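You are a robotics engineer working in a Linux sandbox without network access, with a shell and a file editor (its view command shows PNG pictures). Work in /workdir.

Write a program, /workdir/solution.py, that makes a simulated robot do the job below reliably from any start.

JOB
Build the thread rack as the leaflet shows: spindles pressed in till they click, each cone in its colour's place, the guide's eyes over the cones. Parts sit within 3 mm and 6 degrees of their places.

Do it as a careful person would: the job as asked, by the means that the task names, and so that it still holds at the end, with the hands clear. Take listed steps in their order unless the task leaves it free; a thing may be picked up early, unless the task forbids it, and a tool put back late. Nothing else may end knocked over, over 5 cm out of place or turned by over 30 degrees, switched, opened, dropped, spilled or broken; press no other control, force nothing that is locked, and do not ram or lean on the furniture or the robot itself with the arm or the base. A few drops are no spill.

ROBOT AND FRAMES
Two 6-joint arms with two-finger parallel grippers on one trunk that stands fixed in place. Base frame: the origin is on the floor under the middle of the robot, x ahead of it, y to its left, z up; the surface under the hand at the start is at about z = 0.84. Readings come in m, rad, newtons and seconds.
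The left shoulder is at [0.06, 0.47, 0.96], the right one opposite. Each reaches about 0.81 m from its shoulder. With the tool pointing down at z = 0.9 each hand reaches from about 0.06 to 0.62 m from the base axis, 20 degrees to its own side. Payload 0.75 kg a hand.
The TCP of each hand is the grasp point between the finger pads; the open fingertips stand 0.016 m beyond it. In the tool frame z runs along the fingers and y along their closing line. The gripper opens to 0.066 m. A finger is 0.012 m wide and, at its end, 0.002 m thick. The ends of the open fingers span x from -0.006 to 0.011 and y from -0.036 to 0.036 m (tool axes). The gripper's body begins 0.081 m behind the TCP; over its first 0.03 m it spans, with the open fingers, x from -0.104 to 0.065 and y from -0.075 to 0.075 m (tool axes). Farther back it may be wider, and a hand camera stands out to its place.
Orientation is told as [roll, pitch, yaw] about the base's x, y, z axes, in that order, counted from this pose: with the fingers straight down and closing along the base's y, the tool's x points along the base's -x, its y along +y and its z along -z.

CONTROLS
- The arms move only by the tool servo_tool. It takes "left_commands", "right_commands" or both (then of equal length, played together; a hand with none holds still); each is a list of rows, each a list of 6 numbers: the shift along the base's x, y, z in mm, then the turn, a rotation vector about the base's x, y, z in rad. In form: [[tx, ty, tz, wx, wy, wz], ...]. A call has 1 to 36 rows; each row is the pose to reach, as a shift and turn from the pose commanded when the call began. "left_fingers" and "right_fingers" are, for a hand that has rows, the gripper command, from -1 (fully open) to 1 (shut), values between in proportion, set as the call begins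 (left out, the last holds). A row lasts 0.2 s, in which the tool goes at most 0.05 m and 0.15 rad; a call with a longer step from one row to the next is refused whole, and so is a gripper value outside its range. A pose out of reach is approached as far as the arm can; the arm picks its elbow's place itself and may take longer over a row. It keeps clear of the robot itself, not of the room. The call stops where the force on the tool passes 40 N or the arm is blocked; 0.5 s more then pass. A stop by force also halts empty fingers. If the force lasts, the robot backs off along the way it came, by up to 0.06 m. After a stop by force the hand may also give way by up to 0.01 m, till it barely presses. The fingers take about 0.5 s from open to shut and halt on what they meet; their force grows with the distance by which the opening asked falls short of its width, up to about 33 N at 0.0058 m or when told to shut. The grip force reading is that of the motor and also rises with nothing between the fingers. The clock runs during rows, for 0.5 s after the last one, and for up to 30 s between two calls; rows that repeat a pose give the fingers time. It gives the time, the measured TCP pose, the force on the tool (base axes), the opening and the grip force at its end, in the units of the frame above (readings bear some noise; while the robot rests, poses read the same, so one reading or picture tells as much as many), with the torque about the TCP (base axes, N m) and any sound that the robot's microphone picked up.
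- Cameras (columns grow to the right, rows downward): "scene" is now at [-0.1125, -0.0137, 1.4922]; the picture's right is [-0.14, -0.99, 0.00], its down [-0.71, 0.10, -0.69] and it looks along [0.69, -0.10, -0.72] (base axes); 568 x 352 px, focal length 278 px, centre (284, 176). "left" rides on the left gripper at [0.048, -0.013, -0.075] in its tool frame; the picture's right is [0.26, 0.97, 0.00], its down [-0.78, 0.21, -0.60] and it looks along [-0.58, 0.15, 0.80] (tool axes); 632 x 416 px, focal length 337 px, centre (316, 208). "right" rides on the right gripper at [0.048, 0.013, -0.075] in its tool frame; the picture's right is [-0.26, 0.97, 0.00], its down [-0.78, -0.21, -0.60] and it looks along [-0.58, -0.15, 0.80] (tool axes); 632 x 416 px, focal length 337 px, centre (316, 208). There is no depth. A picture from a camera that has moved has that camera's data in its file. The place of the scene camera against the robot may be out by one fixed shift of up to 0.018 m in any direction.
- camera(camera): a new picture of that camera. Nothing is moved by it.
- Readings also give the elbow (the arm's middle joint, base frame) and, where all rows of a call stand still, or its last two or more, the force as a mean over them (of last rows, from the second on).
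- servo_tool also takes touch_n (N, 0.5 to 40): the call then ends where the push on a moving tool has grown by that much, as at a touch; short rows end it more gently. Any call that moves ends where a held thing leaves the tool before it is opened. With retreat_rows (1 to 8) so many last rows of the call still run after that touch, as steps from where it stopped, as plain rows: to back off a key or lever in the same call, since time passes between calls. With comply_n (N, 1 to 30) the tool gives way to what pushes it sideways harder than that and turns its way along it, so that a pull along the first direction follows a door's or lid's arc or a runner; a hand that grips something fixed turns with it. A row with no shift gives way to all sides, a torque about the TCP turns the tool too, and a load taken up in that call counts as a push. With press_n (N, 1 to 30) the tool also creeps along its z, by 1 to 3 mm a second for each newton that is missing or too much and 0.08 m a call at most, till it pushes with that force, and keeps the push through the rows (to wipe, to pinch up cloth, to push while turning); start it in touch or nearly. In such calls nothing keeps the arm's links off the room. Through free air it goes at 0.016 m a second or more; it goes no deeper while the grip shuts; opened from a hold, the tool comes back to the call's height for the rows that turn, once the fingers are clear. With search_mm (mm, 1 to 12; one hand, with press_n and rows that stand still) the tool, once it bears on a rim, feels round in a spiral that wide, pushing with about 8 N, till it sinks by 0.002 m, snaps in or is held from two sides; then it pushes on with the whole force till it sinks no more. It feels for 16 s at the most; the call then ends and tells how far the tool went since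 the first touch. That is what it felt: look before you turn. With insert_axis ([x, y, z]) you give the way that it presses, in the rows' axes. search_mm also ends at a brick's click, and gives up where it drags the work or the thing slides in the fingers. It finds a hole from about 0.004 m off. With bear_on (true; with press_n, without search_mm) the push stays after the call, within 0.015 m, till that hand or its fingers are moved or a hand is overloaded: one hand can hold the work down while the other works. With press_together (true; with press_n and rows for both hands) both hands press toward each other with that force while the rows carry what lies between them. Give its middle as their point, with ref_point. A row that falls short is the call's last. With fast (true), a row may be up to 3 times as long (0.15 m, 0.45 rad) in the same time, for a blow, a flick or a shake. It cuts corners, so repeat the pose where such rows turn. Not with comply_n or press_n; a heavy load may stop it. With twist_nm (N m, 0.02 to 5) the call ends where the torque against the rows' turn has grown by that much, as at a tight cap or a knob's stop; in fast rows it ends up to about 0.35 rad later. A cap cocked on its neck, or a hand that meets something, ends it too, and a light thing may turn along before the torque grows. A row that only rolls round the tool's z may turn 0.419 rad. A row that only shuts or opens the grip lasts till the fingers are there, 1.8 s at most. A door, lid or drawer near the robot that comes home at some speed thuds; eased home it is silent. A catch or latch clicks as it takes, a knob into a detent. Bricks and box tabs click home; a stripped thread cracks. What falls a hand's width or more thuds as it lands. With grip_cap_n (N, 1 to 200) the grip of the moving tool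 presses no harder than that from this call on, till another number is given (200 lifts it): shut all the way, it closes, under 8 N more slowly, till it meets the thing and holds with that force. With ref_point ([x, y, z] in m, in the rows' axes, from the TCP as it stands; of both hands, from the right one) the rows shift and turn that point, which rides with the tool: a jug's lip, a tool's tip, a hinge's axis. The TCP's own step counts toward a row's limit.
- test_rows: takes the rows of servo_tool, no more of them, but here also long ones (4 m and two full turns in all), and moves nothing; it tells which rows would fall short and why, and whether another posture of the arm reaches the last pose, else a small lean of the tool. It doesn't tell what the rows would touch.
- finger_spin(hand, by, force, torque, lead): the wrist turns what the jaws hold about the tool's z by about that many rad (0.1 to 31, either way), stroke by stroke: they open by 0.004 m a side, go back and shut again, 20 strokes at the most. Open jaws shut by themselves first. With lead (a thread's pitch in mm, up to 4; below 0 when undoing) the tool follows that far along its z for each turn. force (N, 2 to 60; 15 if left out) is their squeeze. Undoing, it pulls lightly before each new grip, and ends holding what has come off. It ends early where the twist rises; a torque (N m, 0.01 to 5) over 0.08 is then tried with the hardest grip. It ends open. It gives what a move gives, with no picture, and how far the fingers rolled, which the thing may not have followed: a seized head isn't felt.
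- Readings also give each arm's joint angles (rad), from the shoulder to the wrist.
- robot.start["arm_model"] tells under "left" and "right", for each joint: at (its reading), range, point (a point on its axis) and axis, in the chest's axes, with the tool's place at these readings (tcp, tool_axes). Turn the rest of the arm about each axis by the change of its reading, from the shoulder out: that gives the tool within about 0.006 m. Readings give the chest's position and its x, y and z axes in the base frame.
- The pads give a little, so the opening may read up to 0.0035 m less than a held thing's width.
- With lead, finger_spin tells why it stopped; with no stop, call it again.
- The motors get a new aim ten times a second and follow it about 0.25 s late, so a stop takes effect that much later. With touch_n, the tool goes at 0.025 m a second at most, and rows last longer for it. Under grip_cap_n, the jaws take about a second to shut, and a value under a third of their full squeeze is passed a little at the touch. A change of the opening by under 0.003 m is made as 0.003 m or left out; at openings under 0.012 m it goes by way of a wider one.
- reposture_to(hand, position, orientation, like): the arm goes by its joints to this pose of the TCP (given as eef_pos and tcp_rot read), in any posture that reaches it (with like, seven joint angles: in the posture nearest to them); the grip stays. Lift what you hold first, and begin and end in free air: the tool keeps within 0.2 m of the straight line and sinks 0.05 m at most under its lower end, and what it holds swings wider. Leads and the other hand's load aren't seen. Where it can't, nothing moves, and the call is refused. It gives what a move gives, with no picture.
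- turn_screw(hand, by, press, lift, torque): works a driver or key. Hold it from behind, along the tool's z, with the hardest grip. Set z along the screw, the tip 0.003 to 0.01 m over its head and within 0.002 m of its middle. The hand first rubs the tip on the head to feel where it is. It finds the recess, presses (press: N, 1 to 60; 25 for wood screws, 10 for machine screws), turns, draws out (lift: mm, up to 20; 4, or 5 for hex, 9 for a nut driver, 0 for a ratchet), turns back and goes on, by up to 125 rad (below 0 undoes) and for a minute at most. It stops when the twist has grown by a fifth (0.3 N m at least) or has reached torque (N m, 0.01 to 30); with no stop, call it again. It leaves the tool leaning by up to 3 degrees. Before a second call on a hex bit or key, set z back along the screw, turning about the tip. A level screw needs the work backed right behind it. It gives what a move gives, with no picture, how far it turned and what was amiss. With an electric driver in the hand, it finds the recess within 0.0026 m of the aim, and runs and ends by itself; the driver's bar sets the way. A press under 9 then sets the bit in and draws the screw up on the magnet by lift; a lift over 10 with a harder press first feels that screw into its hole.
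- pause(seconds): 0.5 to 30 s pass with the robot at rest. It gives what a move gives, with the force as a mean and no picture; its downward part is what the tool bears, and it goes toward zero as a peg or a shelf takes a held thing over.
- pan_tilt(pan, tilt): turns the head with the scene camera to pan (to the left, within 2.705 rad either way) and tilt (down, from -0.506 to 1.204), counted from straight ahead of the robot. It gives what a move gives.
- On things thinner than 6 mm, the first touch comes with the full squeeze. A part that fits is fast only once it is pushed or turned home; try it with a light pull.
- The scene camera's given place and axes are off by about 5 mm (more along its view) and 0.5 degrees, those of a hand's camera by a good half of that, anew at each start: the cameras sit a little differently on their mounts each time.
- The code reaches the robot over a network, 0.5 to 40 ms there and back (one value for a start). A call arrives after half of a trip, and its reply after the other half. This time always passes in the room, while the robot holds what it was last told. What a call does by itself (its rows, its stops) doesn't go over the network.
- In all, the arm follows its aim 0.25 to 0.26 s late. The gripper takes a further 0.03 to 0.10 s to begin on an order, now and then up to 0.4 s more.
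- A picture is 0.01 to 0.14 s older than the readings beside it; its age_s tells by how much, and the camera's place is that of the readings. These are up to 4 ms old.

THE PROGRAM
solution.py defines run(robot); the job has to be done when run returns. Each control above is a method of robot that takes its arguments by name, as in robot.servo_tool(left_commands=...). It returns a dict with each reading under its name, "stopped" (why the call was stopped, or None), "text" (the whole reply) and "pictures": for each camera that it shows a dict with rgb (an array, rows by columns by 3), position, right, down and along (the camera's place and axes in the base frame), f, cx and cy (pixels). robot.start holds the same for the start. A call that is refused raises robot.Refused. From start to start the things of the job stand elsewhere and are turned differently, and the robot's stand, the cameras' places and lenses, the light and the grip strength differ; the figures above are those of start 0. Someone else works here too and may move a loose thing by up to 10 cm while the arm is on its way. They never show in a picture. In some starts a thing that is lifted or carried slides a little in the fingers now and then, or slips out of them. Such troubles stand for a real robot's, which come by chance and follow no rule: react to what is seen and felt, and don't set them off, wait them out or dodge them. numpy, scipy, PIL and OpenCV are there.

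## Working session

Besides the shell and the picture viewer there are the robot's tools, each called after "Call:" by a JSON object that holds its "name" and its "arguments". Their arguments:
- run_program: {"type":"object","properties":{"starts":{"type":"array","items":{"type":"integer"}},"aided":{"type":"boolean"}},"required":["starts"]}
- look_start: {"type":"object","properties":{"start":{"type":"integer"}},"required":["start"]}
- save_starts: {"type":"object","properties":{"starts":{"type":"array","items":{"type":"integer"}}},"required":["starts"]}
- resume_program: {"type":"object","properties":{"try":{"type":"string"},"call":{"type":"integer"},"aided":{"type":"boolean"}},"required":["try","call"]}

Start 0 reads:
t: 0.0
left_eef_pos: [0.3425, 0.6986, 1.0774]
left_tcp_rot: [-0.017, 0.023, 0.004]
left_force: [0.1, -0.3, -0.3]
left_wrist_torque: [-0.03, 0.04, 0.02]
left_gripper_width: 0.066
left_finger_force: 0.0
left_joint angles: [-0.681, 0.035, 0.0, 1.471, -0.002, 1.663, -0.677]
left_elbow: [0.1139, 0.5141, 1.258]
right_eef_pos: [0.315, -0.1603, 1.0851]
right_tcp_rot: [-0.014, 0.012, 0.005]
right_force: [-1.3, -0.5, -0.5]
right_wrist_torque: [0.0, 0.01, -0.02]
right_gripper_width: 0.066
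right_finger_force: 0.0
right_joint angles: [0.881, 0.164, 0.0, 1.278, 0.0, 1.719, 0.876]
right_elbow: [0.128, -0.387, 1.2461]
chest position: [-0.0, -0.0, 0.9601]
chest axes: [[1.0, 0.0, 0.0], [0.0, 1.0, 0.0], [0.0, 0.0, 1.0]]
head pan, tilt: [-0.143, 0.803]
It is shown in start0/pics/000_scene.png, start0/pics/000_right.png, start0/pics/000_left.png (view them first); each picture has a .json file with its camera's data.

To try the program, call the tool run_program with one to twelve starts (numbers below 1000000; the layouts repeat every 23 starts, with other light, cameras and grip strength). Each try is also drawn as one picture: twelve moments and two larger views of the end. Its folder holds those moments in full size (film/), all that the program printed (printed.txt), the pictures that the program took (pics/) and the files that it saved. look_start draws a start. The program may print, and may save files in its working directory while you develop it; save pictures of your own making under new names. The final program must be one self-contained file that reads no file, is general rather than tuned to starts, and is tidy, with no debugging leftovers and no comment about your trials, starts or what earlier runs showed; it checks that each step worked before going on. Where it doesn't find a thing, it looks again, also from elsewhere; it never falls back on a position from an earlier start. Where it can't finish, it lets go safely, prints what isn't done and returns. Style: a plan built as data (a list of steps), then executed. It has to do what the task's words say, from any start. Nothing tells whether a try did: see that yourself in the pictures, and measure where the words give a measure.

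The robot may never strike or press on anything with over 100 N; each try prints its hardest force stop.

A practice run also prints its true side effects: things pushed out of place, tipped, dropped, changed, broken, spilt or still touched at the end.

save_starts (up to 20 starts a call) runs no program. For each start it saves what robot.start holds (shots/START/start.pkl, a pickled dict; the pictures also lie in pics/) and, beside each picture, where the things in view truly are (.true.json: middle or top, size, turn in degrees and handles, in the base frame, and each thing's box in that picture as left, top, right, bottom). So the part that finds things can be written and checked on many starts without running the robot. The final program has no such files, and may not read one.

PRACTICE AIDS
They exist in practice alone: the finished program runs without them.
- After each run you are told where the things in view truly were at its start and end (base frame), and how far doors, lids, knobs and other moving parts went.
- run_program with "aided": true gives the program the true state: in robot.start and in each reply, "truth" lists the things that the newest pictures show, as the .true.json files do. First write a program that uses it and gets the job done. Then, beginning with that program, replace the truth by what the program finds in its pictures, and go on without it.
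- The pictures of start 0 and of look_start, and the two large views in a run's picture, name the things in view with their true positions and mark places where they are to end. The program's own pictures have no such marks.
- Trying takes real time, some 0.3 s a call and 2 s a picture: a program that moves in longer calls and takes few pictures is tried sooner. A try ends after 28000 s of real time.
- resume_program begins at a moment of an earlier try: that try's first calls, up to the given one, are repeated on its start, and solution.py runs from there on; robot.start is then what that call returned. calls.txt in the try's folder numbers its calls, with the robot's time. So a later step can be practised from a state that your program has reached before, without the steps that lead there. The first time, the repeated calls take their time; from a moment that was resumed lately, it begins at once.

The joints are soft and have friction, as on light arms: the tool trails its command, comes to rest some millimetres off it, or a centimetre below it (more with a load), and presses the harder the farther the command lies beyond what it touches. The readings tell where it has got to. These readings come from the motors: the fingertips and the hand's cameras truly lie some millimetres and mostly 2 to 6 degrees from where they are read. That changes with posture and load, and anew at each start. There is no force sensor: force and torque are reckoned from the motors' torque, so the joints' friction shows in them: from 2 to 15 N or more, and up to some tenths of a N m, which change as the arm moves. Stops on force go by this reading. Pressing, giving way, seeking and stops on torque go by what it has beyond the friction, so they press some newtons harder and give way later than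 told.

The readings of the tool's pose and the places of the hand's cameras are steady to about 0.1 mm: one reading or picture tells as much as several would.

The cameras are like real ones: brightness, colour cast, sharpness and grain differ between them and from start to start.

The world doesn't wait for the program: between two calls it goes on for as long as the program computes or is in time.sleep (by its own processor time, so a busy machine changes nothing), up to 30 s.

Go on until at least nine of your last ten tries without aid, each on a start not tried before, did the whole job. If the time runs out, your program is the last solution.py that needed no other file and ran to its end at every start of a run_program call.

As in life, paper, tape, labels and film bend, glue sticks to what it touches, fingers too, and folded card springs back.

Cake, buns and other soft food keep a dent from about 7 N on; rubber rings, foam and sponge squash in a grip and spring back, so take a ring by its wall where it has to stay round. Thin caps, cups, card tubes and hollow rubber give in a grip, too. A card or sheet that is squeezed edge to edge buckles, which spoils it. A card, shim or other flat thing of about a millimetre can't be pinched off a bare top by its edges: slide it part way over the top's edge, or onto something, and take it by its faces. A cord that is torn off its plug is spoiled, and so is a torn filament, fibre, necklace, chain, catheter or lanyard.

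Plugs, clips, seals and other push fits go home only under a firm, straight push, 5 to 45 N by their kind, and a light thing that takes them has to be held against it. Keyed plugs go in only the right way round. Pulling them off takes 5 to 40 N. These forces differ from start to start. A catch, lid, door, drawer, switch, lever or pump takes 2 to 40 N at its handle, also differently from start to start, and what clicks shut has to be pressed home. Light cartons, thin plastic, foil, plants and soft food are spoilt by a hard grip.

```bash
cd /workdir; ls -laR . | head -50; cat start0/pics/*.json; nproc; free -g; python3 -c "import sys,cv2,scipy,numpy; print(sys.version, cv2.__version__, scipy.__version__, numpy.__version__)"
```

```text
.:
total 16
drwxr-xr-x  4 agent agent 4096 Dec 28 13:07 .
drwxr-xr-x 22 root  root  4096 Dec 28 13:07 ..
drwxr-xr-x  2 agent agent 4096 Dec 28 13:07 pics
drwxr-xr-x  3 agent agent 4096 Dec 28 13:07 start0

./pics:
total 8
drwxr-xr-x 2 agent agent 4096 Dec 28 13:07 .
drwxr-xr-x 4 agent agent 4096 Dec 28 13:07 ..

./start0:
total 12
drwxr-xr-x 3 agent agent 4096 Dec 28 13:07 .
drwxr-xr-x 4 agent agent 4096 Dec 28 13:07 ..
drwxr-xr-x 2 agent agent 4096 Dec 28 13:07 pics

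./start0/pics:
total 920
drwxr-xr-x 2 agent agent   4096 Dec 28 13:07 .
drwxr-xr-x 3 agent agent   4096 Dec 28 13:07 ..
-rw-r--r-- 1 agent agent    198 Jan  1  1970 000_left.json
-rw-r--r-- 1 agent agent 282412 Jan  1  1970 000_left.png
-rw-r--r-- 1 agent agent    201 Jan  1  1970 000_right.json
-rw-r--r-- 1 agent agent 303245 Jan  1  1970 000_right.png
-rw-r--r-- 1 agent agent    201 Jan  1  1970 000_scene.json
-rw-r--r-- 1 agent agent 328499 Jan  1  1970 000_scene.png
{"position": [0.2961, 0.6871, 1.1541], "right": [-0.2584, 0.966, -0.0113], "down": [0.7877, 0.2174, 0.5763], "along": [0.5592, 0.1401, -0.8172], "f": 337.4, "cx": 316.0, "cy": 208.0, "age_s": 0.034}{"position": [0.2686, -0.1478, 1.1599], "right": [0.2526, 0.9675, -0.0179], "down": [0.7836, -0.1936, 0.5904], "along": [0.5677, -0.1632, -0.8069], "f": 337.4, "cx": 316.0, "cy": 208.0, "age_s": 0.026}{"position": [-0.1125, -0.0137, 1.4922], "right": [-0.1429, -0.9897, 0.0], "down": [-0.7119, 0.1028, -0.6947], "along": [0.6876, -0.0993, -0.7193], "f": 278.4, "cx": 284.0, "cy": 176.0, "age_s": 0.034}2
               total        used        free      shared  buff/cache   available
Mem:               3           0           3           0           0           3
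Swap:              0           0           0
3.13.15 (main, Aug  5 2026, 12:25:43) [GCC 15.3.0] 4.12.0 1.16.1 2.3.5
```

View /workdir/start0/pics/000_scene.png

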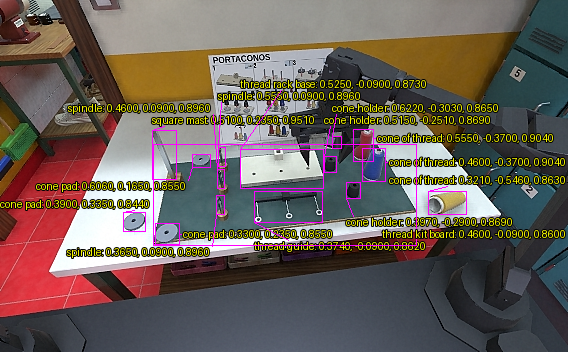

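View /workdir/start0/pics/000_right.png

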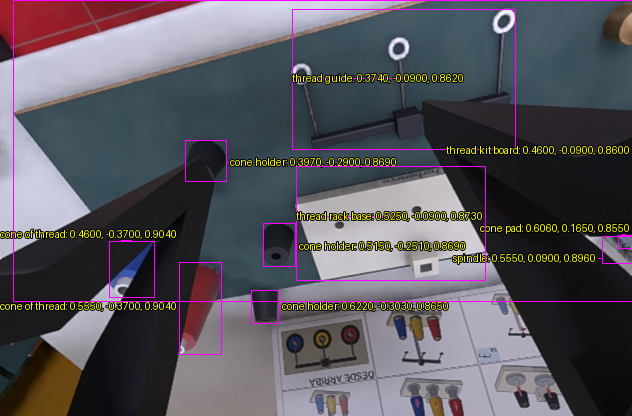

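View /workdir/start0/pics/000_left.png

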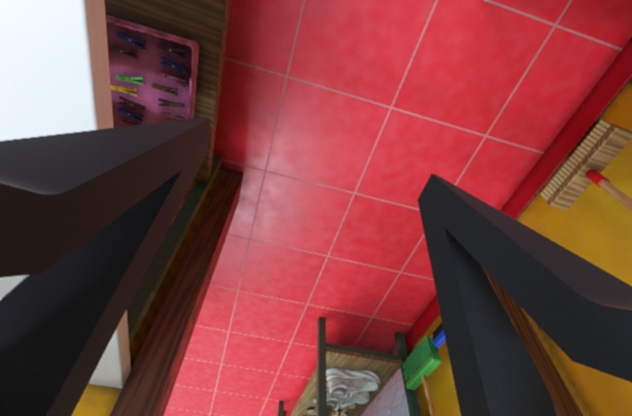

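Call:
{"name": "save_starts", "arguments": {"starts": [0,1,2,3,4,5,6,7,8,9,10,11,12,13,14,15,16,17,18,19]}}

```text
shots/0: start.pkl, pics/000_scene.true.json, pics/000_right.true.json, pics/000_left.true.json
shots/1: start.pkl, pics/000_scene.true.json, pics/000_right.true.json, pics/000_left.true.json
shots/2: start.pkl, pics/000_scene.true.json, pics/000_right.true.json, pics/000_left.true.json
shots/3: start.pkl, pics/000_scene.true.json, pics/000_right.true.json, pics/000_left.true.json
shots/4: start.pkl, pics/000_scene.true.json, pics/000_right.true.json, pics/000_left.true.json
shots/5: start.pkl, pics/000_scene.true.json, pics/000_right.true.json, pics/000_left.true.json
shots/6: start.pkl, pics/000_scene.true.json, pics/000_right.true.json, pics/000_left.true.json
shots/7: start.pkl, pics/000_scene.true.json, pics/000_right.true.json, pics/000_left.true.json
shots/8: start.pkl, pics/000_scene.true.json, pics/000_right.true.json, pics/000_left.true.json
shots/9: start.pkl, pics/000_scene.true.json, pics/000_right.true.json, pics/000_left.true.json
shots/10: start.pkl, pics/000_scene.true.json, pics/000_right.true.json, pics/000_left.true.json
shots/11: start.pkl, pics/000_scene.true.json, pics/000_right.true.json, pics/000_left.true.json
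shots/12: start.pkl, pics/000_scene.true.json, pics/000_right.true.json, pics/000_left.true.json
shots/13: start.pkl, pics/000_scene.true.json, pics/000_right.true.json, pics/000_left.true.json
shots/14: start.pkl, pics/000_scene.true.json, pics/000_right.true.json, pics/000_left.true.json
shots/15: start.pkl, pics/000_scene.true.json, pics/000_right.true.json, pics/000_left.true.json
shots/16: start.pkl, pics/000_scene.true.json, pics/000_right.true.json, pics/000_left.true.json
shots/17: start.pkl, pics/000_scene.true.json, pics/000_right.true.json, pics/000_left.true.json
shots/18: start.pkl, pics/000_scene.true.json, pics/000_right.true.json, pics/000_left.true.json
shots/19: start.pkl, pics/000_scene.true.json, pics/000_right.true.json, pics/000_left.true.json
```

Call:
{"name": "save_starts", "arguments": {"starts": [20,21,22]}}

```text
shots/20: start.pkl, pics/000_scene.true.json, pics/000_right.true.json, pics/000_left.true.json
shots/21: start.pkl, pics/000_scene.true.json, pics/000_right.true.json, pics/000_left.true.json
shots/22: start.pkl, pics/000_scene.true.json, pics/000_right.true.json, pics/000_left.true.json
```

```bash
cd /workdir; ls -R shots/0; cat shots/0/pics/000_scene.true.json; echo; python3 -c "
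import pickle
s=pickle.load(open('shots/0/start.pkl','rb'))
for k,v in s.items():
    if k=='pictures':
        for c,p in v.items(): print(c,{a:(b if a!='rgb' else b.shape) for a,b in p.items()})
    else: print(k,':',v)
"
```

```text
shots/0:
pics
start.pkl

shots/0/pics:
000_left.json
000_left.png
000_left.true.json
000_right.json
000_right.png
000_right.true.json
000_scene.json
000_scene.png
000_scene.true.json
{"time_s": 0.0, "things": [{"name": "cone pad", "centre": [0.33, 0.235, 0.855], "size": [0.056, 0.056, 0.009], "yaw": 109.0, "tilt": 0, "foot_top_z": [0.851, 0.86], "box": [155, 223, 179, 244]}, {"name": "cone holder", "centre": [0.515, -0.251, 0.869], "size": [0.038, 0.038, 0.036], "yaw": -86.0, "tilt": 0, "foot_top_z": [0.851, 0.887], "box": [324, 156, 336, 172]}, {"name": "cone pad", "centre": [0.39, 0.335, 0.844], "size": [0.056, 0.056, 0.009], "yaw": -67.0, "tilt": 0, "foot_top_z": [0.84, 0.849], "box": [123, 212, 145, 231]}, {"name": "cone holder", "centre": [0.397, -0.29, 0.869], "size": [0.038, 0.038, 0.036], "yaw": -49.0, "tilt": 0, "foot_top_z": [0.851, 0.887], "box": [346, 182, 360, 198]}, {"name": "cone pad", "centre": [0.606, 0.165, 0.855], "size": [0.056, 0.056, 0.009], "yaw": 38.0, "tilt": 0, "foot_top_z": [0.851, 0.86], "box": [192, 154, 210, 167]}, {"name": "cone holder", "centre": [0.622, -0.303, 0.865], "size": [0.038, 0.038, 0.036], "yaw": 106.0, "tilt": 29, "foot_top_z": [0.837, 0.892], "box": [332, 136, 341, 148]}, {"name": "cone of thread", "centre": [0.555, -0.37, 0.904], "size": [0.055, 0.055, 0.106], "yaw": -90.0, "tilt": 0, "foot_top_z": [0.851, 0.957], "box": [353, 129, 373, 161]}, {"name": "cone of thread", "centre": [0.321, -0.546, 0.863], "size": [0.055, 0.055, 0.106], "yaw": -173.0, "tilt": 96, "foot_top_z": [0.819, 0.907], "box":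 [428, 191, 466, 214]}, {"name": "cone of thread", "centre": [0.46, -0.37, 0.904], "size": [0.055, 0.055, 0.106], "yaw": -90.0, "tilt": 0, "foot_top_z": [0.851, 0.957], "box": [362, 148, 385, 181]}, {"name": "square mast", "centre": [0.51, 0.235, 0.951], "size": [0.012, 0.012, 0.2], "yaw": -90.0, "tilt": 0, "foot_top_z": [0.851, 1.051], "box": [152, 130, 176, 179]}, {"name": "thread guide", "centre": [0.374, -0.09, 0.862], "size": [0.188, 0.084, 0.022], "yaw": -90.0, "tilt": 0, "foot_top_z": [0.851, 0.873], "box": [254, 191, 322, 222]}, {"name": "spindle", "centre": [0.365, 0.09, 0.896], "size": [0.01, 0.01, 0.09], "yaw": -90.0, "tilt": 0, "foot_top_z": [0.851, 0.941], "box": [216, 195, 224, 214]}, {"name": "spindle", "centre": [0.46, 0.09, 0.896], "size": [0.01, 0.01, 0.09], "yaw": -90.0, "tilt": 0, "foot_top_z": [0.851, 0.941], "box": [217, 169, 224, 188]}, {"name": "spindle", "centre": [0.555, 0.09, 0.896], "size": [0.01, 0.01, 0.09], "yaw": -90.0, "tilt": 0, "foot_top_z": [0.851, 0.941], "box": [218, 147, 225, 166]}, {"name": "thread kit board", "centre": [0.46, -0.09, 0.86], "size": [0.72, 0.3, 0.041], "yaw": -90.0, "tilt": 0, "foot_top_z": [0.84, 0.881], "box": [153, 144, 416, 245]}, {"name": "thread rack base", "centre": [0.525, -0.09, 0.873], "size": [0.25, 0.12, 0.044], "yaw": -90.0, "tilt": 0, "foot_top_z": [0.851, 0.895], "box": [240, 149, 323, 188]}]}
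stopped : None
text : t: 0.0
left_eef_pos: [0.3425, 0.6986, 1.0774]
left_tcp_rot: [-0.017, 0.023, 0.004]
left_force: [0.1, -0.3, -0.3]
left_wrist_torque: [-0.03, 0.04, 0.02]
left_gripper_width: 0.066
left_finger_force: 0.0
left_joint angles: [-0.681, 0.035, 0.0, 1.471, -0.002, 1.663, -0.677]
left_elbow: [0.1139, 0.5141, 1.258]
right_eef_pos: [0.315, -0.1603, 1.0851]
right_tcp_rot: [-0.014, 0.012, 0.005]
right_force: [-1.3, -0.5, -0.5]
right_wrist_torque: [0.0, 0.01, -0.02]
right_gripper_width: 0.066
right_finger_force: 0.0
right_joint angles: [0.881, 0.164, 0.0, 1.278, 0.0, 1.719, 0.876]
right_elbow: [0.128, -0.387, 1.2461]
chest position: [-0.0, -0.0, 0.9601]
chest axes: [[1.0, 0.0, 0.0], [0.0, 1.0, 0.0], [0.0, 0.0, 1.0]]
head pan, tilt: [-0.143, 0.803]
t : 0.0
left_eef_pos : [0.3425, 0.6986, 1.0774]
left_tcp_rot : [-0.017, 0.023, 0.004]
left_force : [0.1, -0.3, -0.3]
left_wrist_torque : [-0.03, 0.04, 0.02]
left_gripper_width : 0.066
left_finger_force : 0.0
left_joint angles : [-0.681, 0.035, 0.0, 1.471, -0.002, 1.663, -0.677]
left_elbow : [0.1139, 0.5141, 1.258]
right_eef_pos : [0.315, -0.1603, 1.0851]
right_tcp_rot : [-0.014, 0.012, 0.005]
right_force : [-1.3, -0.5, -0.5]
right_wrist_torque : [0.0, 0.01, -0.02]
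right_gripper_width : 0.066
right_finger_force : 0.0
right_joint angles : [0.881, 0.164, 0.0, 1.278, 0.0, 1.719, 0.876]
right_elbow : [0.128, -0.387, 1.2461]
chest position : [-0.0, -0.0, 0.9601]
chest axes : [[1.0, 0.0, 0.0], [0.0, 1.0, 0.0], [0.0, 0.0, 1.0]]
head pan, tilt : [-0.143, 0.803]
scene {'position': array([-0.1125, -0.0137,  1.4922]), 'right': array([-0.1429, -0.9897,  0.    ]), 'down': array([-0.7119,  0.1028, -0.6947]), 'along': array([ 0.6876, -0.0993, -0.7193]), 'f': 278.4, 'cx': 284.0, 'cy': 176.0, 'age_s': 0.034, 'rgb': (352, 568, 3)}
right {'position': array([ 0.2686, -0.1478,  1.1599]), 'right': array([ 0.2526,  0.9675, -0.0179]), 'down': array([ 0.7836, -0.1936,  0.5904]), 'along': array([ 0.5677, -0.1632, -0.8069]), 'f': 337.4, 'cx': 316.0, 'cy': 208.0, 'age_s': 0.026, 'rgb': (416, 632, 3)}
left {'position': array([0.2961, 0.6871, 1.1541]), 'right': array([-0.2584,  0.966 , -0.0113]), 'down': array([0.7877, 0.2174, 0.5763]), 'along': array([ 0.5592,  0.1401, -0.8172]), 'f': 337.4, 'cx': 316.0, 'cy': 208.0, 'age_s': 0.034, 'rgb': (416, 632, 3)}
arm_model : {'left': {'at': [-0.67998, 0.03421, 0.0, 1.47201, -0.00122, 1.664, -0.67701], 'range': [[-3.05433, 3.05433], [-1.81514, 1.22173], [0.0, 0.0], [0.03491, 3.10669], [-3.05433, 3.05433], [-1.8326, 2.19911], [-3.05433, 3.05433]], 'point': [[0.06, 0.47, -0.048], [0.06, 0.47, 0.0], [0.06, 0.47, 0.0], [0.1143, 0.5139, 0.2978], [0.2695, 0.6394, 0.3107], [0.3471, 0.7021, 0.3171], [0.3446, 0.7003, 0.2124]], 'axis': [[0.0, 0.0, -1.0], [-0.6288, 0.7776, 0.0], [0.0, 0.0, 0.0], [-0.6288, 0.7776, 0.0], [-0.776, -0.6275, -0.0645], [-0.6288, 0.7775, 0.0011], [0.0229, 0.0171, 0.9996]], 'slides': [False, False, False, False, False, False, False], 'tcp': [0.3425, 0.6987, 0.1175], 'tool_axes': [[-0.9997, -0.0036, 0.0222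], [-0.004, 0.9998, -0.017], [-0.0222, -0.0171, -0.9996]]}, 'right': {'at': [0.88157, 0.16354, 0.0, 1.27845, 0.00087, 1.7195, 0.87616], 'range': [[-3.05433, 3.05433], [-1.81514, 1.22173], [0.0, 0.0], [0.03491, 3.10669], [-3.05433, 3.05433], [-1.8326, 2.19911], [-3.05433, 3.05433]], 'point': [[0.06, -0.47, -0.0481], [0.06, -0.47, 0.0], [0.06, -0.47, 0.0], [0.1284, -0.387, 0.2863], [0.2545, -0.2339, 0.312], [0.3176, -0.1574, 0.3249], [0.3162, -0.1589, 0.2201]], 'axis': [[0.0, 0.0, 1.0], [-0.7718, 0.6359, 0.0], [0.0, 0.0, 0.0], [-0.7718, 0.6359, 0.0], [0.6306, 0.7654, 0.1285], [-0.7718, 0.6358, 0.0008], [-0.0133, -0.0149, -0.9998]], 'slides': [False, False, False, False, False, False, False], 'tcp': [0.315, -0.1603, 0.1251], 'tool_axes': [[-0.9999, -0.0047, 0.0126], [-0.0049, 0.9999, -0.0148], [-0.0125, -0.0148, -0.9998]]}}
```

```bash
cd /workdir; mkdir -p v; cat > mont.py <<'E'
import sys,cv2,numpy as np
def mont(files,out,cols=3,scale=1.0,crop=None,label=True):
    ims=[]
    for f in files:
        im=cv2.imread(f)
        if crop: im=im[crop[1]:crop[3],crop[0]:crop[2]]
        im=cv2.resize(im,None,fx=scale,fy=scale,interpolation=cv2.INTER_CUBIC if scale>1 else cv2.INTER_AREA)
        if label: cv2.putText(im,f[-34:],(4,14),cv2.FONT_HERSHEY_SIMPLEX,0.45,(0,255,255),1)
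        ims.append(im)
    h=max(i.shape[0] for i in ims); w=max(i.shape[1] for i in ims)
    rows=(len(ims)+cols-1)//cols
    M=np.zeros((rows*h,cols*w,3),np.uint8)
    for k,i in enumerate(ims): M[k//cols*h:k//cols*h+i.shape[0],k%cols*w:k%cols*w+i.shape[1]]=i
    cv2.imwrite(out,M)
if __name__=='__main__':
    mont(sys.argv[4:],sys.argv[1],int(sys.argv[2]),float(sys.argv[3]))
E
python3 -c "
from mont import *
mont(['shots/0/pics/000_scene.png'],'v/a.png',1,4,(100,30,500,280),False)
mont(['shots/%d/pics/000_scene.png'%i for i in range(12)],'v/b.png',3,1)
mont(['shots/%d/pics/000_scene.png'%i for i in range(12,23)],'v/c.png',3,1)
im=cv2.imread('shots/0/pics/000_right.png')[::-1,::-1]
cv2.imwrite('v/d.png',cv2.resize(im,None,fx=2.5,fy=2.5,interpolation=cv2.INTER_CUBIC))
"
```

```text
(no output)
```

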